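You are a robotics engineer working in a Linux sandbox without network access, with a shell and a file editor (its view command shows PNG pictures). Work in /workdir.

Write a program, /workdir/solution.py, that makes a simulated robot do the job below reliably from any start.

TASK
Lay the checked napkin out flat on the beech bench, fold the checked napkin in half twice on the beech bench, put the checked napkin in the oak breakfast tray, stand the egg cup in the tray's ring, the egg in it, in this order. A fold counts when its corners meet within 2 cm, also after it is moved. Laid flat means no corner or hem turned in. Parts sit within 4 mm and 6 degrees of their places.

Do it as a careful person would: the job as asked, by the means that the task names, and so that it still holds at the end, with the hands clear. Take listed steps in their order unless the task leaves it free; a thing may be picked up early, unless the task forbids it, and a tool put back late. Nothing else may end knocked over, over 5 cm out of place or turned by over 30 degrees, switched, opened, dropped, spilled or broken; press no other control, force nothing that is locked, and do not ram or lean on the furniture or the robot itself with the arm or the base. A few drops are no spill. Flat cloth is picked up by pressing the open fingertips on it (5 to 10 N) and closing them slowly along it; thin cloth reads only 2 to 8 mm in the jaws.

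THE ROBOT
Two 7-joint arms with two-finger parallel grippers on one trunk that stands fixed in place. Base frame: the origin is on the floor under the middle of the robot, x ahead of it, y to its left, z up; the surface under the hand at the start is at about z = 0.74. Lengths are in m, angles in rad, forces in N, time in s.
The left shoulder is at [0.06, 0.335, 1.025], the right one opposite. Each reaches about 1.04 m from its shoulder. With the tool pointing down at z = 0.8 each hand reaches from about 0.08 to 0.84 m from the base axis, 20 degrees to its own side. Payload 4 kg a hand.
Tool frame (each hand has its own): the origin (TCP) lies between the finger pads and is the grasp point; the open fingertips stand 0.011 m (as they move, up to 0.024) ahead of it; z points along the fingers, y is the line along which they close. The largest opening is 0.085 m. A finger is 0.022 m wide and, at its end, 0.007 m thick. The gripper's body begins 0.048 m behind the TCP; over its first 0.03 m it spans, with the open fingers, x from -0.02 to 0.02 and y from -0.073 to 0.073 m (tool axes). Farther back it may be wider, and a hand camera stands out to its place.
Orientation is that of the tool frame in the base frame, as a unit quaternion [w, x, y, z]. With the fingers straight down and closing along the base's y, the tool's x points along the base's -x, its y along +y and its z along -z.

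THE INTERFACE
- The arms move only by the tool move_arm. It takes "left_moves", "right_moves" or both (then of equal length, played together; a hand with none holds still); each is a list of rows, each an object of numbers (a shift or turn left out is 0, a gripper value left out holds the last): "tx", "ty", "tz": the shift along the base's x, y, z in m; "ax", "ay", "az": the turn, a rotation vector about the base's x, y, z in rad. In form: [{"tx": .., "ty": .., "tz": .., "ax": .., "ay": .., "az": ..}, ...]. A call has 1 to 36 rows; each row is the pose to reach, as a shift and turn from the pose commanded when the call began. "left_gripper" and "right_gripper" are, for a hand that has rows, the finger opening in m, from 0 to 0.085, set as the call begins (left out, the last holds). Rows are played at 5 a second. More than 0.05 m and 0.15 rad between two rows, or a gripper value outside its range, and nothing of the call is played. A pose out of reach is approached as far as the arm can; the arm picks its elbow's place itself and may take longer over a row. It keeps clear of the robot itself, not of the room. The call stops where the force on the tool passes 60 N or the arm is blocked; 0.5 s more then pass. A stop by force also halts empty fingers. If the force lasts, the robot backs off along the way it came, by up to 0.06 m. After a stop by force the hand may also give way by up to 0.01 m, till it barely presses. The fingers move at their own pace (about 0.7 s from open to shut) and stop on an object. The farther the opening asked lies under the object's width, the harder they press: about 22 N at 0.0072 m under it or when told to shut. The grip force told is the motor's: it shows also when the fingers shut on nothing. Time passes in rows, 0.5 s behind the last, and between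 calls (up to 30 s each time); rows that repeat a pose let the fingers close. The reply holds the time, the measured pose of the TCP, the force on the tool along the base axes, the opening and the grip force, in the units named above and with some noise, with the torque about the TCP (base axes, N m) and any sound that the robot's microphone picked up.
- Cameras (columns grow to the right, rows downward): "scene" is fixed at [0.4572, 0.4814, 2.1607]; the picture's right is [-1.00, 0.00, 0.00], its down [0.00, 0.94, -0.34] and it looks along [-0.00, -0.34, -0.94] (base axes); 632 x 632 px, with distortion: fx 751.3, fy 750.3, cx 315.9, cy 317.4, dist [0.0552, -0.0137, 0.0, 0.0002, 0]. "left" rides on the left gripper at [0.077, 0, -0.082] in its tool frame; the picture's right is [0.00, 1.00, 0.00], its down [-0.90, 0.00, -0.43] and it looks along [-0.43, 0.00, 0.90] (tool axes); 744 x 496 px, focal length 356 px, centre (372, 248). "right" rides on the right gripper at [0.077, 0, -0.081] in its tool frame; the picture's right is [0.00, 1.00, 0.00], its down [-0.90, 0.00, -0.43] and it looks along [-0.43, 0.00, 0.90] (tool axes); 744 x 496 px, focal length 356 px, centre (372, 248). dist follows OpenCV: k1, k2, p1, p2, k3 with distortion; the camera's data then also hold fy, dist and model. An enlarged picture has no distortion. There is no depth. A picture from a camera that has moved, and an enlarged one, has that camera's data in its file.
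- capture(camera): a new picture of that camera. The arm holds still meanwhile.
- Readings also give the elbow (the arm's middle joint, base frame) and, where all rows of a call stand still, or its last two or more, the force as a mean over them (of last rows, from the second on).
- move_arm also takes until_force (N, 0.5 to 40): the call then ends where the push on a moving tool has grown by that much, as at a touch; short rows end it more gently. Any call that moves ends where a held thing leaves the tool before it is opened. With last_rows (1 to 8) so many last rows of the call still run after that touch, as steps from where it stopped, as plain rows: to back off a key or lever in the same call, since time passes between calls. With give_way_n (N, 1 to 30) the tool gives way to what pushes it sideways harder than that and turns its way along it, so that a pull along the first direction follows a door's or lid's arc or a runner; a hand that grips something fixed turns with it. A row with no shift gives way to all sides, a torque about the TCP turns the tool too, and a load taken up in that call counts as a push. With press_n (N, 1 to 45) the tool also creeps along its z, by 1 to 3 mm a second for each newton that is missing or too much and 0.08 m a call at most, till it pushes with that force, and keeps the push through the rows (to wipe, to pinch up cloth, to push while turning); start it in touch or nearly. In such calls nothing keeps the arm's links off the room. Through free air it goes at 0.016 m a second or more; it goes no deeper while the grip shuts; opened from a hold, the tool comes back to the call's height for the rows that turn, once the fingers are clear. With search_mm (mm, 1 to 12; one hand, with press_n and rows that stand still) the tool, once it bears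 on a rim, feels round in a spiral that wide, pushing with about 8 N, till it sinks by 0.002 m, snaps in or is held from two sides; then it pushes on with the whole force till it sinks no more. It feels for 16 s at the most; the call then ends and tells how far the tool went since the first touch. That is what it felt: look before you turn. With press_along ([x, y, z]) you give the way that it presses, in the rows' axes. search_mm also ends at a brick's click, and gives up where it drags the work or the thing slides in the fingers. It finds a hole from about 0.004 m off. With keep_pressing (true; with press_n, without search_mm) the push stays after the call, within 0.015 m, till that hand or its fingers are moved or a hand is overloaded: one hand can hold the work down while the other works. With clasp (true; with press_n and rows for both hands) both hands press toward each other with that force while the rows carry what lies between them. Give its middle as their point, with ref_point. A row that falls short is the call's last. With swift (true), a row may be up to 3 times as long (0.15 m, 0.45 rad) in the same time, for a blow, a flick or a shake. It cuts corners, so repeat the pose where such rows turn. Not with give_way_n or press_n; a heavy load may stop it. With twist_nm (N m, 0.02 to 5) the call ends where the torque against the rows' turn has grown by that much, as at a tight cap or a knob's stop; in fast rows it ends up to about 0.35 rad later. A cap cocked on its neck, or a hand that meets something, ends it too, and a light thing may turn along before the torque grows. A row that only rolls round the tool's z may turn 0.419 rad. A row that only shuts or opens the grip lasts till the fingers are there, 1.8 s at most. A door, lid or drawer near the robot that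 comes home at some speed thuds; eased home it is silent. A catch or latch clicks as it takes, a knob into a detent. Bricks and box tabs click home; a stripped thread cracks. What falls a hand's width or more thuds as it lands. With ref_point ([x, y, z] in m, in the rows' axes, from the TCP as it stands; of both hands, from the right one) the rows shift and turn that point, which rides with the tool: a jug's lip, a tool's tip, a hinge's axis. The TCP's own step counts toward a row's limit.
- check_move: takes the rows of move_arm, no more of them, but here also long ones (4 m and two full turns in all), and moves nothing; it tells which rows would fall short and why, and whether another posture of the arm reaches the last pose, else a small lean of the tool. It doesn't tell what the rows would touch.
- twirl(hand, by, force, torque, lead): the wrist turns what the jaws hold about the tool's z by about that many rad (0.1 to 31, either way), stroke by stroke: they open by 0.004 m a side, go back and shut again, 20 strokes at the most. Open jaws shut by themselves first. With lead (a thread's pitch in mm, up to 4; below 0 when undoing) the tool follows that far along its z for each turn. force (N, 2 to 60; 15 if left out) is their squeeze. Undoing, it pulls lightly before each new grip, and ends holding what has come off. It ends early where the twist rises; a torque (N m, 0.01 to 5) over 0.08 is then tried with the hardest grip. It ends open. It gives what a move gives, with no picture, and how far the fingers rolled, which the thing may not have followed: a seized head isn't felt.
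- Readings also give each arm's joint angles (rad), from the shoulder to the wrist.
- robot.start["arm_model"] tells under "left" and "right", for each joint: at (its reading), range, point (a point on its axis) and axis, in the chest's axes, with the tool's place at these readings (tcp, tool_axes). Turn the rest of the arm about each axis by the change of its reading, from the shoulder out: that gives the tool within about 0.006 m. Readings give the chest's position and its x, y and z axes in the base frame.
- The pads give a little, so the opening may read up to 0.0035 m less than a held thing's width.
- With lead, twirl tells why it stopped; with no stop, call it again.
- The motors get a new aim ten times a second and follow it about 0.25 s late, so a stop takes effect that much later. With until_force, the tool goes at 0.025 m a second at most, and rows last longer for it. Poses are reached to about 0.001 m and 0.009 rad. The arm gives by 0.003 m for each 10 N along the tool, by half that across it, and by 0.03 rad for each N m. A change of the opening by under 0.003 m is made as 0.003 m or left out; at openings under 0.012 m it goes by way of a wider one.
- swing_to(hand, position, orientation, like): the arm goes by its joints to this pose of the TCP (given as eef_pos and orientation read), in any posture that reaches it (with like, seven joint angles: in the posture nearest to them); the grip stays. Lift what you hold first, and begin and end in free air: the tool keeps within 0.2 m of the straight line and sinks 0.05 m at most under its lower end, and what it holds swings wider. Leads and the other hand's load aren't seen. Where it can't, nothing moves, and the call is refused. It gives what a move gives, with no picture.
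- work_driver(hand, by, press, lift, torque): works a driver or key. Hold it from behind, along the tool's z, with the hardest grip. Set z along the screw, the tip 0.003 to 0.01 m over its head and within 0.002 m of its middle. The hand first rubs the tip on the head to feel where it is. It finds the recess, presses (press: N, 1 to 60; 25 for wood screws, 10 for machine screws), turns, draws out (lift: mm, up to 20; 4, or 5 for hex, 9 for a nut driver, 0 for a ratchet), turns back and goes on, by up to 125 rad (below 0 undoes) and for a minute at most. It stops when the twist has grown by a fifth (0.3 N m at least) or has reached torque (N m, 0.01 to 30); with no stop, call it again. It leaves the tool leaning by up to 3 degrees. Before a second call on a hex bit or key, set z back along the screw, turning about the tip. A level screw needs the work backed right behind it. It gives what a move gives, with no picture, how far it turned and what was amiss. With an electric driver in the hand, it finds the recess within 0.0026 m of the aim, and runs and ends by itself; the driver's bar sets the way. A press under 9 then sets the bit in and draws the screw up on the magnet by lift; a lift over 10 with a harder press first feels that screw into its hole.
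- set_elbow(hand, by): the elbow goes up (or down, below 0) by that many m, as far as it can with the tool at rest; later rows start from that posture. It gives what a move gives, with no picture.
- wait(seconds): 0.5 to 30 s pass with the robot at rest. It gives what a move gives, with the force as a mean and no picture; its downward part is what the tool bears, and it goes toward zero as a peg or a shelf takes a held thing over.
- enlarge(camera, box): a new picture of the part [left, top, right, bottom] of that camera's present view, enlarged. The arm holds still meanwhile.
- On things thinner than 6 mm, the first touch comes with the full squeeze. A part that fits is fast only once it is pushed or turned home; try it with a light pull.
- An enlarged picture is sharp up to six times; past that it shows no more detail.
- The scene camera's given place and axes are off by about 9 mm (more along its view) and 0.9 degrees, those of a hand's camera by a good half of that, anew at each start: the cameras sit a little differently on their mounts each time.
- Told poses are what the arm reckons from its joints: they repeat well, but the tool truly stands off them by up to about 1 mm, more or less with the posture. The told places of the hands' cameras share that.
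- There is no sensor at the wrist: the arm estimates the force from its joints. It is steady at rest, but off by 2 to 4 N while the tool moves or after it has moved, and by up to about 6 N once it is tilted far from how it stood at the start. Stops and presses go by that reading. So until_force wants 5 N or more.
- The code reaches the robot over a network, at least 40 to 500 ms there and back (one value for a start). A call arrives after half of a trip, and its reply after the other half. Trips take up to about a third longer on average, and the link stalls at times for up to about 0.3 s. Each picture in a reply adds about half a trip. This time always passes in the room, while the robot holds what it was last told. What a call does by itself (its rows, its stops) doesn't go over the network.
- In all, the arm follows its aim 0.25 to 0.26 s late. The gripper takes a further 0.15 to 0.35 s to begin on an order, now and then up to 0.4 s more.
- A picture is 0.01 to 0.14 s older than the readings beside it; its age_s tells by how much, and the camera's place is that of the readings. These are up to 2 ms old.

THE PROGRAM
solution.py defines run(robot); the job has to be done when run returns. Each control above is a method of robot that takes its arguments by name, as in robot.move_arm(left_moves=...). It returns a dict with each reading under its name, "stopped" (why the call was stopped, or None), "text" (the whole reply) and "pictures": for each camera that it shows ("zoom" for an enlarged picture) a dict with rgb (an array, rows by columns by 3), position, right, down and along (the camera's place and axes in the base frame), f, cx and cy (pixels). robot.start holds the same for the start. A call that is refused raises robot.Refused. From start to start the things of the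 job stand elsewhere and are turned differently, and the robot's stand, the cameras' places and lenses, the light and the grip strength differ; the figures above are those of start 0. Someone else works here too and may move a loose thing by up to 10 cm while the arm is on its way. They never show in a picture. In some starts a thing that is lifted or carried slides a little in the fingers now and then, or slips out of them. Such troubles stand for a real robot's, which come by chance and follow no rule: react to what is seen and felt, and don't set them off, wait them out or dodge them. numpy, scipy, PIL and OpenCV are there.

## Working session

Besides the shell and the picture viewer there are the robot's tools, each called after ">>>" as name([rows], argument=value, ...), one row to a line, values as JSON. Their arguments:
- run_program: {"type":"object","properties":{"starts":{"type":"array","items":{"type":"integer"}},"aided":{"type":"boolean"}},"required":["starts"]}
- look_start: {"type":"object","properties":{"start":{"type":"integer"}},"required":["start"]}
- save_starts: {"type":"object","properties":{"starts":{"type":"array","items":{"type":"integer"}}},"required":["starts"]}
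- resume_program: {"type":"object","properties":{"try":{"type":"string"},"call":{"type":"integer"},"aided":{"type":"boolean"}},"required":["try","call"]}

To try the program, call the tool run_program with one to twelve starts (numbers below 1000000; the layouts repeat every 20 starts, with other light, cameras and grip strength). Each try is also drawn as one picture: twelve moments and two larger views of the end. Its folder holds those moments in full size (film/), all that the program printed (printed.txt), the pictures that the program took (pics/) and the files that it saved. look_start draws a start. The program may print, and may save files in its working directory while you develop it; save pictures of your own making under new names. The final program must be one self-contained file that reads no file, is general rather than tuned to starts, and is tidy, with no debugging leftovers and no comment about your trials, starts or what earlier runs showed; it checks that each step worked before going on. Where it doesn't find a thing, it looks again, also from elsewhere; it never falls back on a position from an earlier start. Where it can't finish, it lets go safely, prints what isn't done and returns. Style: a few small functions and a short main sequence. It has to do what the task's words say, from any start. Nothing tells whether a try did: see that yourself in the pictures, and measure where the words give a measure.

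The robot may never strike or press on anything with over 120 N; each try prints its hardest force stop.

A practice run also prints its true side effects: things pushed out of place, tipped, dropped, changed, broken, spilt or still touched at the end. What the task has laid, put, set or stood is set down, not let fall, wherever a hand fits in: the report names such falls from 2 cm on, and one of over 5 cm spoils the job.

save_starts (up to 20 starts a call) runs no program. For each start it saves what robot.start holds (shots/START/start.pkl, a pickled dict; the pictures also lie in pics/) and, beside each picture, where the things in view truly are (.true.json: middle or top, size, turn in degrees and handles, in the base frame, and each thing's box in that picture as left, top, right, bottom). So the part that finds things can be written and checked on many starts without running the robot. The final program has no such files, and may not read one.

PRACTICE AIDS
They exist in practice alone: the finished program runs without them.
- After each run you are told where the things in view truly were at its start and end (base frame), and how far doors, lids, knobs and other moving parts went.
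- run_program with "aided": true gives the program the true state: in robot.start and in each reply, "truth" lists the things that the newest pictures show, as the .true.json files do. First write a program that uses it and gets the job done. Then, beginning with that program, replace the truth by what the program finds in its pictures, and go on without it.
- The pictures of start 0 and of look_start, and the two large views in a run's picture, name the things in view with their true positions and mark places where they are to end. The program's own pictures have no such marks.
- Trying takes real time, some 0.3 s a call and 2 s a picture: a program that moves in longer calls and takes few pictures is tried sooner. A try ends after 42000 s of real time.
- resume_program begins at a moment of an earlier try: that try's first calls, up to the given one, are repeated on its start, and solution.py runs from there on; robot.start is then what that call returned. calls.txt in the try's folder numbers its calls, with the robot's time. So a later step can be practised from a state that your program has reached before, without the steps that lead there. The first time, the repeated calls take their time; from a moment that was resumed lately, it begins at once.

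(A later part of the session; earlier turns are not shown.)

```bash
cd /workdir; cat dev/p2_arms.py; cat dev/p5_main.py; cat dev/log.py
```

```text
# ---------------------------------------------------------------- moving the arms

class Trouble(Exception):
    """A step did not go as planned."""


def pose(xy, height, heading=0.0, lean=(0, 0)):
    """Place of the shut fingertips over the bench, bearing of the camera's side, and the fingers' lean to x and y."""
    return np.array([xy[0], xy[1], BENCH + height, heading, *lean], float)


def raised(p, by):
    return p + [0, 0, by, 0, 0, 0]


def moved(p, by):
    return p + [by[0], by[1], 0, 0, 0, 0]


def attitude(p):
    return Rotation.from_rotvec([p[5], -p[4], 0]) * Rotation.from_euler('xz', [np.pi, p[3]])


def behind(p, distance):
    return p[:3] - distance * attitude(p).apply([0, 0, 1])


def shoulder(hand):
    return np.array([0.06, SIDE[hand] * 0.335, 1.025])


def reaches(hand, p, margin=0.0):
    return 0.235 + margin < norm(behind(p, TIP + 0.31) - shoulder(hand)) < 0.71 - margin


def leaned(hand, p, way=None):
    """The pose, with the fingers leaning (only along way, if given) as far as the arm's reach needs."""
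    way = along(p[:2] - shoulder(hand)[:2]) if way is None else way
    tries = (p + [0, 0, 0, 0, *(sign * lean * way)] for lean in np.arange(0, 1.1, 0.02) for sign in (1, -1))
    return next((q for q in tries if reaches(hand, q)), p)


def round_shoulder(hand, a, b):
    """A pose half-way from a to b; where that way passes too near the shoulder, one that leads round it."""
    way = np.linspace(a, b, 21)
    wrists = np.array([behind(p, TIP + 0.31) for p in way]) - shoulder(hand)
    i = np.argmin(norm(wrists))
    return moved(way[i], (0.27 - norm(wrists[i, :2])) * along(wrists[i, :2])) if norm(wrists[i]) < 0.234 else way[10]


def easy(hand, xy, heading, period=2 * np.pi):
    """The heading, as the wrist takes it with the least twist."""
    return wrap(heading, bearing(xy - shoulder(hand)[:2]) - 0.3 * SIDE[hand], period)


def above(xy, height):
    """A pose from which the hand's camera looks down on xy; it keeps back from the wall shelf."""
    x = min(xy[0] - 0.07, 0.5)
    return pose((x, xy[1]), height, 0, (0.28 + (xy[0] - 0.07 - x) / (height + 0.15), 0))


def parked(hand):
    return pose((0.42, SIDE[hand] * 0.48), 0.28)


class Arms:
    """Both arms and their cameras, worked by poses."""

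    def __init__(self, robot):
        self.robot, self.reply = robot, robot.start
        self.aim = {h: self.pose(h) for h in HANDS}
        self.grip = {h: OPEN for h in HANDS}
        self.mount = {h: mount_error(robot.start['pictures'][h], self.to_base(h)) for h in HANDS}
        self.unwind()

    def attitude(self, hand):
        return Rotation.from_quat(np.roll(self.reply[hand + '_orientation'], -1))

    def to_base(self, hand):
        return lambda points: self.attitude(hand).apply(points) + self.reply[hand + '_eef_pos']

    def pose(self, hand):
        down = self.attitude(hand).apply([0, 0, 1])
        p = np.r_[self.to_base(hand)([0, 0, TIP]), 0, np.arccos(np.clip(-down[2], -1, 1)) * unit(bearing(down))]
        forearm = bearing(behind(p, TIP + 0.31) - self.reply[hand + '_elbow'])
        heading = -(attitude(p).inv() * self.attitude(hand)).as_rotvec()[2]
        p[3] = wrap(heading, forearm - SIDE[hand] * self.reply[hand + '_joint angles'][6])
        return p

    def opening(self, hand):
        return self.reply[hand + '_opening']

    def holds(self, hand):
        return self.opening(hand) > self.grip[hand] + (0.0015 if self.grip[hand] else 0.0007)

    def row(self, hand, p):
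        shift = behind(p, TIP) - behind(self.aim[hand], TIP)
        turn = (attitude(p) * attitude(self.aim[hand]).inv()).as_rotvec()
        return dict(zip(('tx', 'ty', 'tz', 'ax', 'ay', 'az'), np.r_[shift, turn].tolist()))

    def play(self, paths, grip=None, **mode):
        if grip is not None:
            self.grip.update({h: float(grip) for h in paths})
            mode.update({h + '_gripper': float(grip) for h in paths})
        for i in range(0, len(next(iter(paths.values()))), 36):
            self.reply = self.robot.move_arm(**{h + '_moves': [self.row(h, p) for p in path[i:i + 36]]
                                                for h, path in paths.items()}, **mode)
            self.aim.update({h: raised(self.pose(h), -0.0003 * mode.get('press_n', 0)) for h in paths})
            if 'until_force' in mode:
                return
            if self.reply['stopped']:
                raise Trouble(self.reply['stopped'])
            for hand, path in paths.items():
                goal = path[:i + 36][-1]
                if 'press_n' not in mode and norm(self.aim[hand][:3] - goal[:3]) > 0.012 + 0.25 * (goal[2] - BENCH):
                    raise Trouble('a hand fell short of its place')

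    def go(self, goals, grip=None, step=0.045, rest=0, **mode):
        """Move each hand named in goals in straight lines through its poses."""
        ways = {h: np.array([self.aim[h]] + [leaned(h, p) for p in np.atleast_2d(g)]) for h, g in goals.items()}
        legs = np.diff(list(ways.values()), axis=1)
        turning = abs(legs[..., 3]) + norm(legs[..., 4:])
        rows = np.maximum((norm(legs[..., :3]) + TIP * norm(legs[..., 4:])) / step, turning / 0.145).max(0)
        marks = np.r_[0, np.cumsum(np.maximum(1, np.ceil(rows)))]
        times = np.arange(1, marks[-1] + 1 + rest)
        self.play({h: np.stack([np.interp(times, marks, k) for k in way.T], 1) for h, way in ways.items()}, grip, **mode)

    def still(self, hands, rows=1, grip=None, **mode):
        self.play({h: [self.aim[h]] * rows for h in hands}, grip, **mode)

    def lift(self, hands, by, grip=None, step=0.025):
        self.go({h: raised(self.aim[h], by) for h in hands}, grip, step)

    def travel(self, goals, grip=OPEN):
        """Go through free air: rise first, keep off the shoulder, and come down only at the end."""
        def route(hand, start, goal):
            level = max(min(start[2], goal[2]), BENCH + 0.1)
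            a, b = (raised(p, max(0, level - p[2])) for p in (start, goal))
            return [a, round_shoulder(hand, a, b), b, goal]
        self.go({h: route(h, self.aim[h], p) for h, p in goals.items()}, grip, rest=1)

    def swing(self, hand, p):
        """Go to a pose by the joints, into the usual posture."""
        like = [-0.15, 0.3, -0.5, 1.55, 0.15, 1.33, -SIDE[hand] * p[3] - 0.3]
        try:
            self.reply = self.robot.swing_to(hand=hand, position=behind(p, TIP).tolist(), like=list(map(float, like)),
                                             orientation=np.roll(attitude(p).as_quat(), 1).tolist())
        except self.robot.Refused as refusal:
            raise Trouble(str(refusal))
        self.aim[hand] = self.pose(hand)

    def unwind(self):
        """With the hands in free air, park each arm whose upper joints have wound away from the usual posture."""
        for hand in HANDS:
            if not -1.9 < self.reply[hand + '_joint angles'][2] < 0 or abs(self.reply[hand + '_joint angles'][0]) > 1.6:
                self.swing(hand, parked(hand))

    def park(self, hands):
        """Open these hands and take them out of the way, by the joints where straight lines will not do."""
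        for hand in sorted(hands, key=lambda h: -self.aim[h][2]):
            try:
                self.still([hand], 1, max(0.04, self.grip[hand]))
                self.lift([hand], 0.05)
                self.travel({hand: parked(hand)})
            except Trouble:
                self.swing(hand, parked(hand))

    def look(self, hand):
        pic = remounted(self.robot.capture(camera=hand)['pictures'][hand], self.mount[hand])
        return dict(pic, free=past_fingers(pic, self.to_base(hand), self.opening(hand)))

    def look_at(self, xy, height, hand=None):
        """A picture of a place on the bench, with the other hand out of the way."""
        hand = hand or ('left' if xy[1] > 0.02 else 'right')
        self.travel({h: above(xy, height) if h == hand else parked(h) for h in HANDS})
        pic = self.look(hand)
        self.unwind()
        return pic


# ---------------------------------------------------------------- the job

def run(robot):
    arms = Arms(robot)
    undone = ['the napkin folded in the tray', 'the egg cup in its ring', 'the egg in the cup']
    try:
        serve_napkin(arms, Site(arms))
        undone.pop(0)
        site = Site(arms)
        cup = stand_in(arms, site, CUP, RING, search(arms, site, RING, site.tray.xy), TRAY_FLOOR)
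        undone.pop(0)
        stand_in(arms, site, EGG, CUP, cup, IN_CUP, cup)
    except Trouble as trouble:
        print(f'Stopped, as {trouble}. Not done: ' + ', '.join(undone) + '.')
    with suppress(Trouble):
        arms.park(HANDS)


# ================= DEV
import time, json, pickle, traceback
class Logged:
    def __init__(s, robot, limit=400):
        s.r = robot; s.start = robot.start; s.Refused = robot.Refused; s.n = 0; s.t0 = time.time(); s.log = open('log.txt', 'w'); s.limit = limit; s.held = False
        s.truth = {t['name'] + ('' if 'centre' in t else ' top'): t for t in robot.start.get('truth') or []}; s.t = robot.start['time_s']; s.tb = s.t
    def __getattr__(s, name):
        def call(**k):
            if s.t - s.tb > s.limit: raise SystemError('time limit')
            r = getattr(s.r, name)(**k); s.n += 1; s.t = r.get('time_s') or s.t
            extra = [l for l in r['text'].split('\n') if not l.startswith(('left_', 'right_', 'chest', 'time_s', 'left joints', 'right joints', 'stopped in', 'stops so far'))]
            fr = [f.name for f in traceback.extract_stack()[:-1] if f.filename.endswith('solution.py') and f.name not in ('play', 'run', 'wrapped')]
            args = {a: (len(v) if isinstance(v, list) and a.endswith('moves') else v) for a, v in k.items()}
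            s.log.write(f"[{s.n}] {'>'.join(fr[-3:])} t={s.t} real={time.time()-s.t0:.0f} {args} {(r.get('stopped') or '')[:90]} " + ' | '.join(f"{h[0]} {r[h+'_eef_pos']} F{r[h+'_contact_force']} o{r[h+'_opening']} g{r[h+'_grip_force']} q{np.round(r[h+'_joint angles'], 1).tolist()}" for h in HANDS if h+'_eef_pos' in r) + str(extra if 'left_eef_pos' in r and extra else '') + '\n')
            if 'left_eef_pos' in r and (extra or r.get('stopped') and 'lower' not in fr): print(f'  [{s.n}]', fr[-3:], (r.get('stopped') or '')[:70], extra)
            if name == 'swing_to': print('~' + k['hand'][0], end=' ')
            held = any(r.get(h + '_grip_force', 0) > 8 and r[h + '_opening'] > 0.03 for h in HANDS)
            for t in r.get('truth') or []:
                key = t['name'] + ('' if 'centre' in t else ' top'); old = s.truth.get(key); s.truth[key] = t
                if t['name'] == 'checked napkin': s.log.write(f"      NAPKIN {(np.array(t['own_corners'])*1000).round().astype(int).tolist()} {t['lies_open']} {t['top_z']}\n")
                elif old and 'centre' in t and norm(np.subtract(old['centre'], t['centre'])) > 0.003 and not s.held and not held: print(f'  [{s.n}] MOVED', key, old['centre'], t['centre'], t.get('tilt'))
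            s.log.flush(); s.held = held if 'left_eef_pos' in r else s.held
            return r
        return call
    def nap(s, tag=''):
        t = s.truth.get('checked napkin')
        if not t: print(f'[{s.n}] t={s.t}', tag); return
        K = np.array(t['own_corners']); D = norm(K[:, None] - K)
        sides = (norm(K - np.roll(K, 1, 0)) * 1000).round().astype(int).tolist()
        print(f'[{s.n}] t={s.t}', tag, (K * 1000).round().astype(int).tolist(), 'sides', sides, f'max {D.max()*1000:.0f}', t['lies_open'], t['top_z'])

def traced(name, after=None):
    f = globals()[name]
    def wrapped(*a, **k):
        if not after: print('  >', name)
        out = f(*a, **k)
        if after: after(out)
        return out
    globals()[name] = wrapped

def describe(c):
    tips = c.four_tips(); s = f'seen {c.area/NAPKIN**2:.2f}'
    if tips and c.area > 0.85 * NAPKIN ** 2:
        xy = np.array([t.xy for t in tips]); s += f' m{min(t.match for t in tips):.2f} {(norm(xy-np.roll(xy,-1,0))*1000).round().astype(int).tolist()} h{min(c.hem_match(a,b) for a,b in zip(tips,tips[1:]+tips[:1])):.2f}'
    t = R.truth.get('checked napkin')
    if t and t['lies_open'] > 0.85: k = K(); s += f" | {t['lies_open']} {(norm(k - np.roll(k, 1, 0)) * 1000).round().astype(int).tolist()} {t['top_z']}"
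    print(f'[{R.n}] t={R.t:.0f}', s.replace(', ', ' '), end=' ')

def begin(robot, limit=400):
    global R, START
    import os
    R = Logged(robot, limit); START = int(os.getcwd().split('start')[-1]) if 'start' in os.getcwd() else 0
    traced('survey', describe)
    for n in ('fetch',): traced(n)
    return R

def slot():
    import os
    for k in range(200):
        try: os.mkdir(f'/workdir/dev/lock/{k}'); return k
        except FileExistsError: pass

SITES = {100: ((0.5, 0.321, 0.007), (0.404, -0.342, 0)), 89: ((0.455, 0.272, 0.014), (0.342, -0.404, -0.04)), 114: ((0.399, 0.371, 0), (0.302, -0.287, -0.14)), 80: ((0.506, 0.321, 0.007), (0.404, -0.341, 0))}
def resumed(robot, tray=None, board=None, limit=400):
    begin(robot, limit)
    if tray is None and START in SITES: tray, board = SITES[START]
    r = R.wait(seconds=0.5)
    if r['left_opening'] < 0.03 or r['right_opening'] < 0.03: Arms.swing = lambda *a: None
    R.start = dict(r, pictures={h: R.capture(camera=h)['pictures'][h] for h in HANDS})
    if tray is None:
        arms = Arms(R); site = Site(arms); print('site', [tuple(np.r_[f.xy, f.turn].round(3).tolist()) for f in (site.tray, site.board)]); return arms, site
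    site = Site.__new__(Site); it = iter([Frame(np.array(f[:2]), f[2], 1) for f in (tray, board)])
    globals()['locate'], keep = (lambda *a: next(it)), locate
    arms = Arms(R); site.__init__(arms); globals()['locate'] = keep
    return arms, site

def K():
    if "checked napkin" not in R.truth: R.truth["checked napkin"] = dict(own_corners=np.zeros((4, 3)), lies_open=0, top_z=0)
    return np.array(R.truth['checked napkin']['own_corners'])

def rel(tag, arms=None):
    k = K(); m = k.mean(0)
    if arms or norm(k[:, None] - k).max() < 0.1:
        c = np.array(R.truth['checked napkin'].get('centre', m)); d = along(c[:2] - m[:2]); a = bearing(d) + np.pi / 4
        k = (k - m) @ np.array([[*unit(a), 0], [*left_of(unit(a)), 0], [0, 0, 1]]).T + m
    print(f'[{R.n}]', tag, mm(k - np.r_[m[:2], BENCH]), f'max {norm(k[:, None] - k).max()*1000:.0f}', 'top', mm(R.truth['checked napkin']['top_z'] - BENCH), mm(m[:2]) if not arms else '')

def mm(v): return str((np.array(v) * 1000).round().astype(int).tolist()).replace(', ', ' ').replace('] [', '|').replace('[[', '[').replace(']]', ']')

def zoom(hands=HANDS):
    for h in hands: R.enlarge(camera=h, box=[252, 190, 492, 380])


def tell(tag, arms, K0):
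    print(f'[{R.n}]', tag, mm(K() - K0), [arms.opening(h) for h in HANDS])

def pairs(tag):
    k = K(); p = sorted(norm(k[:, None] - k)[np.triu_indices(4, 1)] * 1000)
    print(f'[{R.n}] t={R.t:.0f} {tag}', np.round(p[:2] if p[-1] > 200 else p[-1:]).astype(int).tolist())

def dev(robot, limit):
    begin(robot, limit); g = globals(); f = g['spread']
    def spread(arms, site, cloth, steps):
        try: f(arms, site, cloth, steps)
        finally: print('  ', steps[-1])
    g['spread'] = spread
    traced('see_strip', lambda c: pairs('FOLD1')); traced('put_in_tray', lambda c: pairs('TRAY'))
    traced('locate', lambda fr: R.t > 60 and fr.match < 0.75 and print('match', round(fr.match, 2)))

job = run

def peek(arms, xy, hand='left', a=-1.0):
    arms.travel({hand: pose(xy - 0.05 * unit(a), 0.03, a, 0.9 * unit(a))})
    pic = arms.look(hand); u, v = project(pic, lifted(xy, BENCH + 0.003)).astype(int).tolist()
    R.enlarge(camera=hand, box=[u - 90, v - 60, u + 90, v + 60])

def ear(tag, arms=None, c=1):
    k = K(); print(f'[{R.n}]', tag, mm(k[c]), mm(np.delete(norm(k - k[c]), c)), mm(arms.aim['left'][:3]) if arms else '')
```

```bash
cd /workdir; cat dev/p3_napkin.py
```

```text
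# ---------------------------------------------------------------- the bench

def locate(arms, name, size, step, guess, hand, height=0.44):
    """Find the tray or the board, looking from other places where the first picture doesn't show it well."""
    seen = Frame(np.array(guess), 0.0, 0.0)
    for shift in ((0, 0), None, (0, 0.2), (0, -0.2), (0.2, 0), (0, 0.45), (0, -0.45)):
        xy = seen.xy if shift is None else np.add(guess, shift)
        seen = find_rectangle(arms.look_at(xy, height, hand), size, xy, 0.42, step)
        if seen.match > 0.6:
            return seen
    raise Trouble(f'the {name} is not in sight')


class Site:
    """The tray, the board, and the free place between them where the napkin is spread."""

    def __init__(self, arms):
        self.tray = locate(arms, 'tray', TRAY, 0.07, (0.45, 0.36), 'left')
        self.board = locate(arms, 'egg board', BOARD, -0.05, (0.42, -0.26), 'right')
        tray, board = rectangle(TRAY, self.tray), rectangle(BOARD, self.board)
        self.y = (tray[:, 1].min() - RIM + board[:, 1].max()) / 2
        self.near = max(0.32, tray[:, 0].min() - 0.01)
        self.middle = np.array([self.near + NAPKIN / 2, self.y])
        self.past_board = board[:, 0].max()

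    def room(self, xy):
        """The least distance from a point to the tray and the board."""
        return -max(depth_in(TRAY + 2 * RIM, self.tray, xy), depth_in(BOARD, self.board, xy))

    def find_tray(self, arms):
        """Find the tray anew; a look from close above its right rim tells that rim's place to a millimetre."""
        self.tray = locate(arms, 'tray', TRAY, 0.07, self.tray.xy, 'left', 0.32)
        rim, across = self.in_tray(PLACE, -(TRAY[1] + RIM) / 2), left_of(unit(self.tray.turn))
        arms.travel({'left': pose(rim - (0.05, 0), 0.08)})
        self.tray = self.tray._replace(xy=self.tray.xy + rim_offset(arms.look('left'), rim, across) * across)

    def in_tray(self, x, y):
        """A point given from the tray's middle, along the tray's own axes."""
        return self.tray.xy + x * unit(self.tray.turn) + y * left_of(unit(self.tray.turn))


# ---------------------------------------------------------------- handling cloth

# Ways of laying down what two hands hold: distance still to go, height, and lean of the fingers along the way.
TRIANGLE = [(0.34, 0.356, 0), (0.32, 0.296, 0), (0.05, 0.036, 0), (0, 0.012, 0)]
CURTAIN = np.array([(0.43, 0.39, -0.75), (0.425, 0.36, -0.75), (0.35, 0.315, -0.6), (0.09, 0.065, -0.1), (0.02, 0.02, 0)])
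HALVES = np.array([(0.27, 0.215, 0), (0.27, 0.176, 0), (0.18, 0.141, -0.1), (0.085, 0.086, -0.2), (0.005, 0.016, -0.4), (0, 0.006, -0.4)])


def survey(arms, site, guess, height=0.46, level=0.002):
    """The whole napkin, in one picture if it can be had."""
    cloth = None
    for xy in (guess, None, site.middle, site.middle + (0.15, -0.35), site.tray.xy):
        if xy is None and cloth is None:
            continue
        pic = arms.look_at(cloth.centre if xy is None else xy, height)
        wide = see_napkin(pic, site.middle, 0.7, 0.003)
        cloth = wide and see_napkin(pic, wide.centre, 0.36, height=level)
        if cloth and (cloth.whole or xy is None):
            return cloth
        height = 0.48
    if cloth is None:
        raise Trouble('the napkin is not in sight')
    return cloth


def spot(hand, xy, heading, period=2 * np.pi):
    """A pose just over the cloth, with both fingertips equally high."""
    heading = easy(hand, xy, heading, period)
    return leaned(hand, pose(xy, 0.004, heading), unit(heading))


def with_room(site, xy, inward, room):
    """The point, moved inward by up to 3 cm where it would have less room than this."""
    return next((q for q in xy + np.arange(0, 0.031, 0.003)[:, None] * inward if site.room(q) > room), xy)


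def can_pinch(site, hand, p):
    tips = p[:2] + np.outer([-0.027, 0.027], left_of(unit(p[3])))
    return reaches(hand, p) and norm(p[4:]) < 0.5 and min(map(site.room, tips)) > 0.018


def near_view(arms, hand, xy, height=0.002):
    view = see_napkin(arms.look(hand), xy, 0.13, height=height)
    if view is None:
        raise Trouble('the napkin is not where it was')
    return view


def close_look(arms, spots):
    """Bring the open hands over their spots; gives the napkin as each of them sees it from there."""
    arms.travel({h: raised(spots[h], 0.11) if h in spots else parked(h) for h in HANDS})
    return {h: near_view(arms, h, p[:2]) for h, p in spots.items()}


def shut(arms, hands, opening, toward=None):
    """Shut the jaws slowly while they press on the cloth.

    With `toward` (a direction for each hand), the finger on that side stays where it is and the other comes to it.
    """
    arms.still(hands, 4, press_n=9)
    for share in (2 / 3, 1 / 3, 0):
        arms.play({h: [moved(arms.aim[h], s * opening * toward[h]) for s in (1 / 12, 1 / 6)] if toward else [arms.aim[h]] for h in hands},
                  share * opening, press_n=9)


def pinch(arms, spots, opening, rise=0.03, toward=None):
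    """Gather the cloth between the fingertips and lift it a little."""
    arms.travel({h: raised(p, 0.03) for h, p in spots.items()}, opening)
    arms.go(spots)
    shut(arms, spots, opening, toward)
    arms.lift(spots, rise, 0.0, 0.015)
    if not all(map(arms.holds, spots)):
        raise Trouble('a pinch took no cloth')


def unpinch(arms, opening, shifts):
    """Open the jaws while they press and while each hand makes its shift, which draws the gathered cloth flat again."""
    arms.still(HANDS, 4, press_n=6)
    for share in (1 / 2, 1):
        arms.play({h: [moved(arms.aim[h], s * shifts[h]) for s in (0, 1 / 6, 1 / 3, 1 / 2)] for h in HANDS}, share * opening, press_n=6)
    arms.lift(HANDS, 0.05)


def drape(arms, end, way, path, slack=0.0, ledge=0.0):
    """Lift what both hands hold, turn it across `way`, and lay it down so that the held edge comes to `end`."""
    start = dict(arms.aim)
    line, middle = start['left'][:2] - start['right'][:2], (start['left'][:2] + start['right'][:2]) / 2
    turn = wrap(wrap(bearing(way), 0, np.pi) + np.pi / 2 - bearing(line))
    top, (_, peak, tilt) = end - path[0][0] * way, path[0]
    rising = [(0.1, 0.37), (0.4, 0.66), (0.7, 0.85)] if slack else [(0, 0.3), (0, 0.9), (0.1, 1)]
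    steps = [(middle + s * (top - middle), up * peak, s * tilt, s) for s, up in rising]
    steps += [(end - ahead * way, height, lean, 1) for ahead, height, lean in path]

    def poses(hand):
        for xy, height, lean, share in steps:
            turned = min(1, 0.15 + 1.6 * share) * turn
            across = unit(bearing(line) + turned)
            half = (norm(line) - share * slack) / 2
            yield pose(xy + SIDE[hand] * half * across, height + ledge * (hand == 'left'), start[hand][3] + turned, lean * way)
    arms.go({h: list(poses(h))[:4] for h in HANDS}, step=0.04, rest=3)
    if not all(map(arms.holds, HANDS)):
        raise Trouble('the napkin slipped')
    arms.go({h: list(poses(h))[4:] for h in HANDS}, step=0.03)


def release(arms, hands):
    arms.still(hands, 1, 0.04)
    arms.lift(hands, 0.05)


def set_down(arms, site):
    """Let go of the napkin; a hand that holds it aloft first trails it down on the free place."""
    aloft = [h for h in HANDS if arms.holds(h) and arms.aim[h][2] > BENCH + 0.07][-1:]
    arms.park([h for h in HANDS if h not in aloft])
    for hand in aloft:
        with suppress(Trouble):
            arms.go({hand: [raised(arms.aim[hand], max(0, BENCH + 0.33 - arms.aim[hand][2])),
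                            pose(site.middle + (0.14, 0), 0.33, 0, (0.4, 0)), pose(site.middle - (0.14, 0), 0.02)]})
    arms.park(aloft)


# ---------------------------------------------------------------- spreading the napkin

def corner_spot(tip):
    inward = along(tip.back + tip.ahead)
    return spot('right', tip.xy + 0.037 * inward, bearing(inward), np.pi), bearing(-inward)


def draw_out(arms, site, heading):
    """Shake the napkin as it hangs from the right hand, and draw it out on the bench; gives a view of its tail."""
    x, y = site.past_board + 0.145, min(site.y + 0.115, 0.1)
    arms.go({'left': [parked('left')] * 2, 'right': [raised(arms.aim['right'], 0.13), pose((x, y), 0.5, heading, (0.4, 0.45))]}, rest=2)
    arms.play({'right': [raised(arms.aim['right'], by) for by in [-0.11, 0] * 3 + [0] * 6]}, swift=True)
    arms.go({'right': [pose((x, y - 0.06), 0.43, heading, (0.3, 0.35)), pose((x + 0.02, y - 0.5), 0.06, heading)]}, step=0.04)
    tail = (x - 0.03, y - 0.08)
    arms.travel({'left': above(tail, 0.32)})
    view = see_napkin(arms.look('left'), tail, 0.25)
    if view is None or not arms.holds('right'):
        raise Trouble('the napkin slipped')
    return view


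def open_out(arms, site, tip):
    """Hang the napkin by a corner, draw it out, take it by the far hem near its tail too, and lay it out as a triangle."""
    p, outward = corner_spot(tip)
    arms.travel({'left': parked('left'), 'right': raised(p, 0.11)})
    pinch(arms, {'right': p}, 0.045)
    heading = min((-np.pi / 2, np.pi / 2), key=lambda a: abs(wrap(a + np.pi / 2 - p[3] + outward)))
    for face in (1, -1, 1):
        view = draw_out(arms, site, face * heading)
        tail, hem = view.tail(arms.aim['right'][:2])
        if hem >= 70:
            break
    i = tail - (min(105, hem) if hem >= 70 else 105)
    edge = view.piece(i - 20, i + 21)
    way = along(edge[-1] - edge[0])
    pinch(arms, {'left': spot('left', edge.mean(0) + 0.003 * left_of(way), bearing(way), np.pi)}, 0.05)
    drape(arms, np.array([site.near + 0.355, site.y - 0.115]), unit(0), TRIANGLE, slack=0.005)
    release(arms, HANDS)


def fetch(arms, site, cloth):
    """Draw the napkin by its body to the free place, where its corners can be had."""
    inside = cloth.top.xy(np.argwhere(shrink(cloth.mask, 15))[::200])
    options = [(h, spot(h, xy, 0, np.pi)) for h in HANDS for xy in inside]
    options = [(h, p) for h, p in options if can_pinch(site, h, p) or reaches(h, p) and depth_in(TRAY, site.tray, p[:2]) > 0.06]
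    if not options:
        raise Trouble('the napkin is out of reach')
    hand, p = max(options, key=lambda o: site.room(o[1][:2]) - 2 * norm(o[1][:2] - cloth.centre) - norm(o[1][4:]))
    arms.travel({h: raised(p, 0.11) if h == hand else parked(h) for h in HANDS})
    arms.go({hand: raised(p, 0.04)}, 0.06)
    arms.go({hand: p}, until_force=8)
    pinch(arms, {hand: arms.aim[hand]}, 0.06)
    arms.lift([hand], 0.25, step=0.045)
    set_down(arms, site)


Hold = namedtuple('Hold', 'spots inward way shift length merit')
PATIENCE = 2400                 # time after which no more is done to spread the napkin
LEAST_HEM = (0.35, 0.345, 0.335, 0.32, 0.27)    # hem worth taking, after so many hangings by a corner
INSET = 0.016                   # from an edge to the middle of a finger that pinches it
NIP = 0.04                      # opening of the jaws for the pinch at a hem's end
TUCK = 0.02                     # how far the hands come in as they touch down, so that the corners trail outward


def elbow_room(spots):
    """The least distance, seen from above, by which one arm passes the other hand."""
    arms = {h: p[:2] - shoulder(h)[:2] for h, p in spots.items()}
    return min(-SIDE[h] * (spots[other][:2] - spots[h][:2]) @ left_of(along(arms[h])) for h, other in (HANDS, HANDS[::-1])
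               if norm(arms[h]) >= norm(arms[other]))


def hem_holds(site, cloth):
    """The ways in which both hands can take a hem near its ends, the jaws shutting along it."""
    for hem in cloth.hems():
        length = norm(hem.ends[1] - hem.ends[0])
        places = [(with_room(site, xy + 0.007 * sense * way + INSET * left_of(way), sense * way, 0.02) + 0.027 * sense * way, sense * way)
                  for xy, way, sense in zip(hem.ends, hem.ways, (hem.sense, -hem.sense))]
        for side in (1, -1):
            ends = dict(zip(HANDS, places[::side]))
            line = ends['left'][0] - ends['right'][0]
            spots = {h: spot(h, xy, wrap(bearing(left_of(inward)), bearing(line) - np.pi / 2, np.pi)) for h, (xy, inward) in ends.items()}
            if elbow_room(spots) > 0.13 and all(can_pinch(site, h, p) for h, p in spots.items()):
                full, clean = bool(hem.mate) and length > 0.36, hem.tip.match + (0.9 * hem.mate.match if hem.mate else 0)
                yield Hold(spots, {h: inward for h, (_, inward) in ends.items()}, -side * hem.sense, side * max(0, NAPKIN - length) / 2,
                           length, clean + 2 * full + 10 * min(length, 0.36) + 2 * elbow_room(spots))


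def hang_flat(arms, site, hold):
    """Lift the napkin by a hem and lay it down like a curtain, the same face up."""
    pinch(arms, hold.spots, NIP, toward=hold.inward)
    way = np.array([hold.way, 0])
    drape(arms, site.middle + (NAPKIN / 2 - 0.03) * way + (0, hold.shift), way, CURTAIN * [1, 1, hold.way < 0], slack=0.002)
    outward = {h: SIDE[h] * left_of(unit(wrap(arms.aim[h][3], 0, np.pi))) for h in HANDS}
    arms.go({h: [pose(p[:2] + 0.03 * way - share * TUCK * outward[h], height, p[3]) for share, height in ((0, 0.017), (0.6, 0.007), (1, 0.003))]
             for h, p in arms.aim.items()}, step=0.015)
    unpinch(arms, NIP, {h: (NIP / 2 + TUCK + 0.006 + min(abs(hold.shift), 0.012)) * outward[h] + 0.008 * way for h in HANDS})


def smoothing_strokes(site, cloth):
    """For a napkin that lies nearly flat: strokes that bring its two worst corners to where they belong.

    Each first goes inward, which rolls out a hem that is turned under, and then outward, which draws the cloth flat.
    """
    tips = cloth.four_tips()
    if not tips or cloth.area < 0.85 * NAPKIN ** 2:
        return None
    a, b, c, d = max((tips, tips[2:] + tips[:2]), key=lambda t: t[2].match + t[3].match + 20 * norm(t[2].xy - t[3].xy))
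    if min(c.match, d.match) < 0.55 or norm(c.xy - d.xy) < 0.965 * NAPKIN:
        return None
    way = along(d.xy - c.xy)
    strokes = {}
    for hand, (tip, mate, sideways) in zip(HANDS, sorted([(a, d, -way), (b, c, way)], key=lambda t: -t[0].xy[1])):
        inward = np.array([sideways, -left_of(way)])
        corner = mate.xy + NAPKIN * left_of(way)
        lack = inward @ (tip.xy - corner)
        start = tip.xy + (0.008, 0.008) @ inward
        turn = start + np.clip(2.4 * (lack - 0.003), 0, 0.055) @ inward
        end = corner + (0.005, 0.005) @ inward
        strokes[hand] = [spot(hand, xy, bearing(way), np.pi) for xy in (start, turn, end)]
        if norm(lack) > 0.075 or min(site.room(start), site.room(end)) < 0.014:
            return None
    return strokes


def smooth(arms, strokes):
    arms.travel({h: raised(s[0], 0.03) for h, s in strokes.items()}, 0.0)
    arms.go({h: s[0] for h, s in strokes.items()})
    arms.still(strokes, 3, press_n=4)
    arms.go({h: [moved(arms.aim[h], p - s[0]) for p in (s[1], s[1], s[2])] for h, s in strokes.items()}, step=0.012, press_n=4)
    arms.lift(strokes, 0.05, 0.02)


def open_ear(arms, corner, out):
    """Brush open a corner that is turned up while the other hand holds the napkin, and bend its crease back.

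    That takes an inward nudge on the very tip, so the nudges step outward until they are past it.
    """
    hand, other = HANDS if out[1] > 0 else HANDS[::-1]
    start, *nudges = (raised(spot(hand, corner + d * out, bearing(left_of(out)), np.pi), -0.001) for d in (-0.07, *np.arange(3, 14, 2.5) / 1000))
    anchor = spot(other, corner - 0.4 * out, 0, np.pi)
    arms.travel({hand: raised(start, 0.02), other: raised(anchor, 0.02)}, 0.0)
    arms.go({hand: start, other: anchor}, step=0.01)
    arms.still([other], 3, press_n=5, keep_pressing=True)
    arms.go({hand: moved(nudges[0], -0.012 * out)}, step=0.006)
    for p in nudges:
        arms.go({hand: [raised(arms.aim[hand], 0.005), raised(p, 0.004), raised(p, 0.004), p]}, step=0.008)
        arms.play({hand: [moved(arms.aim[hand], -d * out) for d in (0, 0, 0, 0, 0.003, 0.006, 0.008)]}, press_n=7)
    arms.lift(HANDS, 0.05)


def turn_over(arms, site, hold):
    """Lay the napkin down with its other face up, so that what was turned under can be got at."""
    pinch(arms, hold.spots, NIP, toward=hold.inward)
    way = np.array([-hold.way, 0])
    drape(arms, site.middle + (NAPKIN / 2 - 0.06) * way + (0, hold.shift), way, CURTAIN * [1, 1, hold.way > 0], slack=0.002)
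    release(arms, HANDS)


def lies_flat(cloth):
    tips = cloth.four_tips()
    if not tips or not all(map(cloth.lies_open, tips)):
        return False
    xy = np.array([t.xy for t in tips])
    return (abs(norm(xy - np.roll(xy, 1, 0)) / NAPKIN - 1).max() < 0.03 and abs(norm(xy[0] - xy[2]) - norm(xy[1] - xy[3])) < 0.014
            and min(cloth.hem_match(a, b) for a, b in zip(tips, tips[1:] + tips[:1])) > 0.3)


def spread(arms, site, cloth, steps):
    """One more step toward a flat napkin; `steps` names those before it, and this one is added."""
    hung = [step for step in steps if step in ('corner', 'fetch', 'hem', 'turn')]
    hems, corners = (len(list(takewhile(kinds.__contains__, hung[::-1]))) for kinds in (('hem', 'turn'), ('corner',)))
    touches = list(takewhile(('smooth', 'ear', 'miss').__contains__, steps[::-1]))
    strokes = smoothing_strokes(site, cloth)
    ears = [ear for ear in cloth.ears() if site.room(ear[0]) > 0.012] if cloth.area > 0.93 * NAPKIN ** 2 else []
    hold = max((h for h in hem_holds(site, cloth) if h.length > LEAST_HEM[min(corners, 4)]), key=lambda h: h.merit, default=None)
    tips = sorted((t for t in cloth.tips if can_pinch(site, 'right', corner_spot(t)[0])),
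                  key=lambda t: 6 * norm(t.xy - (site.near, site.y)) - cloth.promise(t))
    if ears and touches.count('ear') < 2 and ('smooth' in touches or not strokes):
        steps.append('ear')
        open_ear(arms, *ears[-touches.count('ear')])
    elif hung and strokes and touches.count('smooth') < 2 - bool(ears) and 'miss' not in touches:
        steps.append('smooth')
        smooth(arms, strokes)
    elif hold and hems < 9 and steps[-4:].count('miss') < 2:
        turn = hung[-3:] == ['hem'] * 3 or ears and hems > 0 and 'turn' not in hung[-2:]
        steps.append('turn' if turn else 'hem')
        (turn_over if turn else hang_flat)(arms, site, hold)
    elif tips and steps[-6:].count('miss') < 3:
        steps.append('corner')
        open_out(arms, site, tips[(steps[-5:-1] == ['corner', 'miss'] * 2) % len(tips)])
    else:
        steps.append('fetch')
        fetch(arms, site, cloth)


def lay_flat(arms, site):
    """Spread the napkin until it is seen to lie flat; gives that view of it."""
    steps = []
    while arms.reply['time_s'] < PATIENCE:
        cloth = survey(arms, site, site.middle if steps else np.array([0.6, site.y - 0.3]))
        if steps and lies_flat(cloth):
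            return cloth
        try:
            spread(arms, site, cloth, steps)
        except Trouble as trouble:
            print('spreading the napkin:', trouble)
            steps.append('miss')
            set_down(arms, site)
    raise Trouble('the napkin would not lie flat')
```

```bash
cd /workdir; cat dev/p3_fold.py dev/p4_egg.py; for x in 42 54 55 56; do echo "## x$x"; cat dev/x$x.py; done
```

```text
# ---------------------------------------------------------------- folding the napkin

GATHER = 0.039                  # opening of the jaws for the pinch that starts the first fold
JUT = 0.0215                    # how far the doubled napkin's end is carried past the inside of the tray's rim
LAP = 0.012                     # how far the second fold is to lap over; lifting it by its crease takes that back
ROLL = [(0.017, 0.05, 0.2), (0.052, 0.05, -0.3), (0.11, 0.038, -0.5), (0.19, 0.03, -0.5), (0.29, 0.032, -0.3)]
SLIP_OFF = [(0.008, 0.004), (0.022, 0.03), (0.022, 0.08)]


def fills(cloth, least, most):
    """Whether the napkin fills a rectangle whose sides lie between these sizes."""
    if cloth.area < 0.9 * np.prod(least):
        return False
    size = cloth.extent()
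    print('extent', mm(size), round(cloth.area / size.prod(), 2))
    return (size > least).all() and (size < most).all() and cloth.area > 0.92 * size.prod()


def edge_near(view, xy, inward):
    """The point of the outline that lies from xy along `inward`."""
    edge = view.edge[norm(view.edge - xy) < 0.032]
    if not len(edge):
        raise Trouble('an edge is not where it was')
    return xy + np.median((edge - xy) @ inward) * inward


def middle_spots(arms, site, cloth, edges):
    """Spots at two opposite edges, on the line between the stripes that halves them; the jaws shut along the edges."""
    spots, reds, ways = {}, {}, {h: along(b.xy - a.xy) for h, (a, b) in edges.items()}
    for hand, (a, b) in edges.items():
        way, middle = ways[hand], (a.xy + b.xy) / 2
        spots[hand] = spot(hand, middle + INSET * left_of(way), bearing(-left_of(way)), np.pi)
        reds[hand] = cloth.stripe_phase(middle, way) * way
        if not can_pinch(site, hand, spots[hand]):
            raise Trouble('the napkin lies out of reach')
    to_red = CHECK / 4 * np.sign((reds['left'] + reds['right']) @ way) * way
    spots = {h: moved(p, reds[h] - to_red) for h, p in spots.items()}
    for hand, view in close_look(arms, spots).items():
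        way, inward = ways[hand], left_of(ways[hand])
        xy = edge_near(view, spots[hand][:2], inward)
        spots[hand][:2] = xy + view.stripe_phase(xy + to_red, way) * way + INSET * inward
    return spots


def fold_once(arms, site, cloth):
    """Lift the flat napkin by the middles of two hems and lay it down doubled, one end just over the tray's rim."""
    near_left, near_right, far_right, far_left = cloth.four_tips()
    site.find_tray(arms)
    pinch(arms, middle_spots(arms, site, cloth, {'left': (far_left, near_left), 'right': (near_right, far_right)}), GATHER)
    drape(arms, site.in_tray(PLACE + 0.08, JUT - (TRAY[1] + NAPKIN) / 2), unit(site.tray.turn), HALVES, ledge=0.022)
    release(arms, HANDS)


def stroke_off(arms, opening, way, path):
    """Open the left hand a little and take it away along `way`, which lays down the edge that it held."""
    arms.still(['left'], 2, opening)
    arms.go({'left': [raised(moved(arms.aim['left'], on * way), up) for on, up in path]}, step=0.015)


def clamp_end(arms, p, way):
    """Put one finger of the left hand under the end that juts over the rim, and shut the other on it from above."""
    before = moved(p, -0.035 * way)
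    arms.travel({'left': raised(before, 0.05), 'right': parked('right')}, 0.04)
    for _ in range(2):
        arms.go({'left': [before, before, p]}, step=0.015, rest=1)
        arms.go({'left': raised(p, 0.003)}, 0.0, rest=2)
        if arms.holds('left'):
            return
        arms.go({'left': [raised(p, 0.003), raised(before, 0.003)]}, 0.04, step=0.01)
    raise Trouble('the end of the napkin is not in the jaws')


def see_strip(arms, site):
    """The part of the doubled napkin that lies flat beside the tray, if its hems lie on each other."""
    middle = site.in_tray(PLACE, -0.32)
    pic = arms.look_at(middle, 0.3, 'left')
    cv2.fillConvexPoly(pic['free'], project(pic, lifted(rectangle(TRAY + 0.1, site.tray), BENCH)).astype(np.int32), 0)
    cloth = see_napkin(pic, middle, 0.25, height=0.005)
    if cloth is None or not fills(cloth, (0.175, 0.27), (0.194, 0.325)):
        raise Trouble('the first fold is not true')
    return cloth


def roll_over(arms, rim, end, under):
    """Roll the held end from the rim to the other end, and on until its stripes lie over those seen `under` it."""
    way, heading = along(end - rim), arms.aim['left'][3]
    path = ROLL + [(norm(end - rim) - 0.02, 0.028, -0.15)]
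    arms.go({'left': [pose(rim + on * way, height, heading, lean * way) for on, height, lean in path]}, step=0.025, rest=1)
    xy = end - 0.1 * way
    shift = np.subtract(*(view.stripe_phase(xy, way, (0, 0.07)) for view in (near_view(arms, 'left', xy, 0.004), under)))
    print('pred', mm(wrap(shift - CHECK / 2, -0.004, CHECK)))
    arms.go({'left': moved(arms.aim['left'], (LAP - min(0, wrap(shift - CHECK / 2, -0.004, CHECK))) * way)}, step=0.008)
    if not arms.holds('left'):
        raise Trouble('the napkin slipped')
    stroke_off(arms, 0.012, way, [(0.015, 0.002), (0.04, 0.006), (0.045, 0.05)])


def fold_again(arms, site, cloth):
    """Take the doubled napkin by the end on the rim and roll that end over, low down, onto the other one."""
    near_left, near_right, far_right, far_left = cloth.box()
    way = along(near_right + far_right - near_left - far_left)
    end = near_right + 0.035 * left_of(way)
    rim, watch = end + depth_in(TRAY, site.tray, end) * way, pose(end - (0.03, 0), 0.11)
    arms.travel({'left': pose(rim - (0.05, 0), 0.08), 'right': watch})
    jut, under = jut_past(arms.look('left'), rim, -way), near_view(arms, 'right', end - 0.04 * way)
    end = edge_near(under, end, -way)
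    print('jut', mm(jut))
    if not 0.003 < jut < 0.03:
        raise Trouble('the end of the napkin does not jut over the rim')
    clamp_end(arms, pose(rim + min(0.009, 0.021 - jut) * way, 0.029, bearing(left_of(way)), way), way)
    roll_over(arms, rim, end, under)
    arms.travel({'left': parked('left')})
    arms.travel({'right': watch})
    lap = (edge_near(near_view(arms, 'right', end), end, -way) - end) @ way
    print('lap', mm(lap))
    if lap > 0.018:
        crease(arms, see_square(arms, site, site.in_tray(PLACE, -0.39)))


def see_square(arms, site, guess):
    """The twice folded napkin on the bench, if it is a true square."""
    cloth = survey(arms, site, guess, 0.26, 0.008)
    if not fills(cloth, (0.175, 0.175), (0.2, 0.205)) or cloth.curled_at(cloth.box()[1]):
        raise Trouble('the second fold is not true')
    return cloth


def take_fold(arms, cloth):
    """Pinch the twice folded napkin by the middle of its last fold. Gives that spot, and the way out over the fold."""
    near_left, _, _, far_left = cloth.box()
    way = left_of(along(far_left - near_left))
    p = spot('left', (near_left + far_left) / 2, bearing(far_left - near_left))
    p[:2] = edge_near(close_look(arms, {'left': p})['left'], p[:2], -way) - 0.01 * way
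    pinch(arms, {'left': p}, 0.032, 0.012)
    return p, way


def crease(arms, cloth):
    """Pinch the last fold and let it go again, which draws back a half that laps over too far."""
    p, way = take_fold(arms, cloth)
    arms.go({'left': raised(p, 0.006)})
    stroke_off(arms, 0.016, way, SLIP_OFF)


def carry(arms, site, cloth):
    """Draw the twice folded napkin by its last fold over the rim into the tray."""
    (p, way), into = take_fold(arms, cloth), left_of(unit(site.tray.turn))
    end = pose(site.in_tray(PLACE, NAPKIN / 4 - 0.013), 0.016, site.tray.turn, -0.2 * into)
    arms.go({'left': [raised(moved(p, 0.03 * way), 0.044), raised(moved(end, -0.03 * into), 0.034), end]}, step=0.025)
    stroke_off(arms, 0.016, into, SLIP_OFF)


def put_in_tray(arms, site):
    """Carry the twice folded napkin into the tray, and see that it lies there as a true square."""
    guess = site.in_tray(PLACE, -0.39)
    for _ in range(3):
        cloth = see_square(arms, site, guess)
        site.tray, guess = locate(arms, 'tray', TRAY, 0.07, site.tray.xy, 'left', 0.32), cloth.centre
        try:
            carry(arms, site, cloth)
            break
        except Trouble as trouble:
            print('carrying the napkin:', trouble)
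            arms.park(HANDS)
    cloth = survey(arms, site, site.in_tray(PLACE, 0), 0.26, 0.014)
    if norm(cloth.centre - site.in_tray(PLACE, 0)) > 0.03 or not fills(cloth, (0.175, 0.175), (0.198, 0.198)) or cloth.extent().sum() > 0.39:
        raise Trouble('the napkin does not lie folded in the tray')


def serve_napkin(arms, site):
    """Lay the napkin flat, fold it twice and put it in the tray; after a mishap, begin again."""
    for _ in range(5):
        try:
            fold_once(arms, site, lay_flat(arms, site))
            fold_again(arms, site, see_strip(arms, site))
            return put_in_tray(arms, site)
        except Trouble as trouble:
            print('folding the napkin:', trouble)
            set_down(arms, site)
    raise Trouble('the napkin would not fold true')


# ---------------------------------------------------------------- the egg cup and the egg

CLEAR = 0.072                   # height over the bench at which a carried thing's foot clears the egg
SEEN = 0.8                      # match from which a circle is believed
IN_CUP = TRAY_FLOOR + 0.02      # height of the egg's foot in the cup


def floor_at(site, xy):
    return BOARD[2] if depth_in(BOARD, site.board, xy) > -0.003 else TRAY_FLOOR if depth_in(TRAY, site.tray, xy) > 0 else BENCH


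def search(arms, site, thing, guess):
    """Roughly where a round thing stands; where it is not near the guess, the rest of the bench is looked over."""
    for xy in (guess, site.board.xy, site.middle, site.tray.xy, site.board.xy + (0.2, 0), site.board.xy + (0, -0.15)):
        seen = find_circle(arms.look_at(xy, 0.24), thing, xy, 0.2, floor_at(site, xy))
        if seen.match > SEEN:
            return seen.xy
    raise Trouble(f'the {thing.name} is not in sight')


def standing_back(p):
    """The pose from which the camera looks nearly straight down on what is under p."""
    return moved(p, -(0.055 + 0.04 * norm(p[4:])) * unit(p[3]))


def stance(hand, xy, lean):
    """A pose over xy with this lean, from which the hand can look and go down; None if it has none."""
    for heading in bearing(xy - shoulder(hand)[:2]) + SIDE[hand] * np.array([0, -0.5, 0.5, -1, 1, -1.5]):
        p = pose(xy, CLEAR + 0.028, heading, lean * unit(heading))
        if all(reaches(hand, q, 0.012) for q in (p, raised(p, -CLEAR), standing_back(p))):
            return p


def carrier(start, goal):
    """The hand that can carry a thing upright from start to goal with the least lean, and that lean."""
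    for lean in np.arange(0, 0.8, 0.03):
        for hand in HANDS:
            if all(stance(hand, xy, lean) is not None for xy in (start, goal)):
                return hand, lean
    raise Trouble('no hand reaches both places')


def sight(arms, hand, p, thing, floor):
    """Where a round thing near p stands, as seen from straight above."""
    for _ in range(3):
        arms.travel({hand: standing_back(p)}, None)
        seen = find_circle(arms.look(hand), thing, p[:2], 0.11, floor)
        if seen.match < SEEN:
            break
        if norm(seen.xy - p[:2]) < 0.015:
            return seen.xy
        p = np.r_[seen.xy, p[2:]]
    raise Trouble(f'the {thing.name} is not where it was')


def grasp(arms, site, hand, p, thing):
    """Take the thing near p and lift it; gives the height of the fingertips over its foot."""
    arms.travel({h: standing_back(p) if h == hand else parked(h) for h in HANDS})
    xy = sight(arms, hand, p, thing, floor_at(site, p[:2]))
    floor, hold, width = floor_at(site, xy), thing.hold + 0.011 * norm(p[4:]), 2 * thing.radius
    low = np.r_[xy, floor + hold, p[3:]]
    if not reaches(hand, low):
        raise Trouble(f'the {thing.name} was moved')
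    arms.go({hand: np.r_[xy, p[2:]]}, width + 0.021, rest=2)
    arms.go({hand: low}, until_force=9)
    seen = find_circle(arms.look(hand), thing, xy, 0.03, floor)
    if norm(arms.aim[hand][:3] - low[:3]) > 0.005 or seen.match < 0.4 or norm(seen.xy - xy) > 0.007:
        raise Trouble(f'the {thing.name} is not between the fingers')
    arms.go({hand: low}, width + 0.008)
    arms.still([hand], 3, width - 0.008)
    arms.go({hand: [raised(low, 0.02), raised(low, BENCH + CLEAR - floor)]}, step=0.02)
    if not arms.holds(hand):
        raise Trouble(f'the {thing.name} is not in the hand')
    return hold


def lower(arms, hand, xy, height, early):
    """Lower the held thing at xy until it is borne; tells whether the fingertips came within `early` of that height."""
    low = np.r_[xy, height, arms.aim[hand][3:]]
    arms.go({hand: [np.r_[xy, arms.aim[hand][2:]], raised(low, 0.028)]}, step=0.02, rest=2)
    for force in (5, 6, 8):
        arms.go({hand: raised(low, -0.01)}, step=0.003, until_force=force)
        if arms.aim[hand][2] < height + early:
            return True
    return False


def let_go(arms, hand):
    width = arms.opening(hand)
    for more in (0.004, 0.018):
        arms.still([hand], 2, min(OPEN, width + more))
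    arms.lift([hand], 0.08)


def set_aside(arms, site):
    """Bring the hands up, and stand what one of them holds at the free place. Gives that place, if one did."""
    arms.go({h: raised(p, max(0, BENCH + 0.1 - p[2])) for h, p in arms.aim.items()}, step=0.025)
    xy = site.middle - (0.08, 0)
    for hand in filter(arms.holds, HANDS):
        arms.travel({hand: np.r_[xy, arms.aim[hand][2:]]}, None)
        lower(arms, hand, xy, BENCH + 0.02, 0.012)
        let_go(arms, hand)
        return xy


def stand_in(arms, site, thing, holder, goal, foot, known=None):
    """Stand the thing in its holder near goal. Gives where the hand let go of it.

    `known` is such a place for the holder itself; it is truer than sight as long as the two agree.
    """
    start = site.board.xy
    for _ in range(6):
        try:
            start = search(arms, site, thing, start)
            hand, lean = carrier(start, goal)
            hold = grasp(arms, site, hand, stance(hand, start, lean), thing)
            over = stance(hand, goal, lean)
            goal = sight(arms, hand, over, holder, TRAY_FLOOR)
            if not arms.holds(hand):
                raise Trouble(f'the {thing.name} slipped')
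            xy = known if known is not None and norm(known - goal) < 0.004 else goal
            if not lower(arms, hand, xy, foot + hold, thing.early):
                raise Trouble(f'the {thing.name} is borne too high')
            placed, start = arms.aim[hand][:2], goal
            let_go(arms, hand)
            if norm(sight(arms, hand, np.r_[goal, over[2:]], thing, foot) - goal) > 0.006:
                raise Trouble(f'the {thing.name} does not sit in the {holder.name}')
            return placed
        except Trouble as trouble:
            print(f'placing the {thing.name}:', trouble)
            aside = set_aside(arms, site)
            start = start if aside is None else aside
    raise Trouble(f'the {thing.name} would not go into the {holder.name}')
## x42
def run(robot):
    dev(robot, 900)
    try: job(R)
    except SystemError as e: print('END', e)
## x54

def run(robot):
    dev(robot, 420); g = globals(); f = g['draw_out']
    def draw_out(arms, *a):
        v = f(arms, *a); print('T', v.tail(arms.aim['right'][:2])[1], end=' '); return v
    g['draw_out'] = draw_out
    try: arms = Arms(R); lay_flat(arms, Site(arms)); print('FLAT')
    except SystemError as e: print('END', e)
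## x55

def run(robot):
    v = slot(); print('variant', v)
    arms, site = resumed(robot, (0.405, 0.37, 0), (0.315, -0.308, 0.03))
    k = K()[:, :2]; C = np.array([0.706, 0.228]); out = along(C - k[3]); L = ['left']
    p = spot('right', C - 0.25 * out, bearing(out), np.pi)
    S = lambda d, z=0, a=np.pi / 2: raised(spot('left', C - d * out, bearing(out) + a, np.pi), z)
    arms.travel({'right': raised(p, 0.02), 'left': S(0.07, 0.03)}, 0.0)
    arms.go({'right': p}); arms.still(['right'], 3, press_n=5, keep_pressing=True)
    def sweep(d, a=np.pi / 2, grip=0.0):
        arms.go({'left': [S(0.07, 0.02, a), S(0.07, -0.001, a)]}, grip, step=0.02, rest=1)
        arms.go({'left': S(d, -0.001, a)}, step=0.006)
    def up(tag): ear(tag, arms); arms.lift(L, 0.04); ear('   lifted')
    side = left_of(out)
    for d, f, by, tw in ([(0.005, 7, -0.01 * side, 0), (0.005, 7, 0.01 * side, 0), (0.001, 7, -0.014 * side, 0), (0.009, 7, -0.014 * side, 0)],
                      [(0.005, 7, 0 * side, 0.45), (0.005, 7, 0 * side, -0.45), (0.005, 7, 0.01 * (out - side), 0), (0.005, 15, -0.006 * side, 0)])[v]:
        sweep(d); arms.still(L, 4, press_n=f)
        arms.go({'left': moved(arms.aim['left'], by) + [0, 0, 0, tw, 0, 0]}, step=0.003, press_n=f); up(f'{d} {mm(by)} {tw}')
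## x56

def run(robot):
    v = slot(); arms, site = resumed(robot, (0.405, 0.37, 0), (0.315, -0.308, 0.03))
    cloth = survey(arms, site, site.middle)
    for corner, out in list(cloth.ears()):
        print('ear', mm(corner)); open_ear(arms, corner + (0, 0.0015, -0.002, 0.004)[v % 4] * out, out); ear('after')
    cloth = survey(arms, site, site.middle); print(lies_flat(cloth))
```

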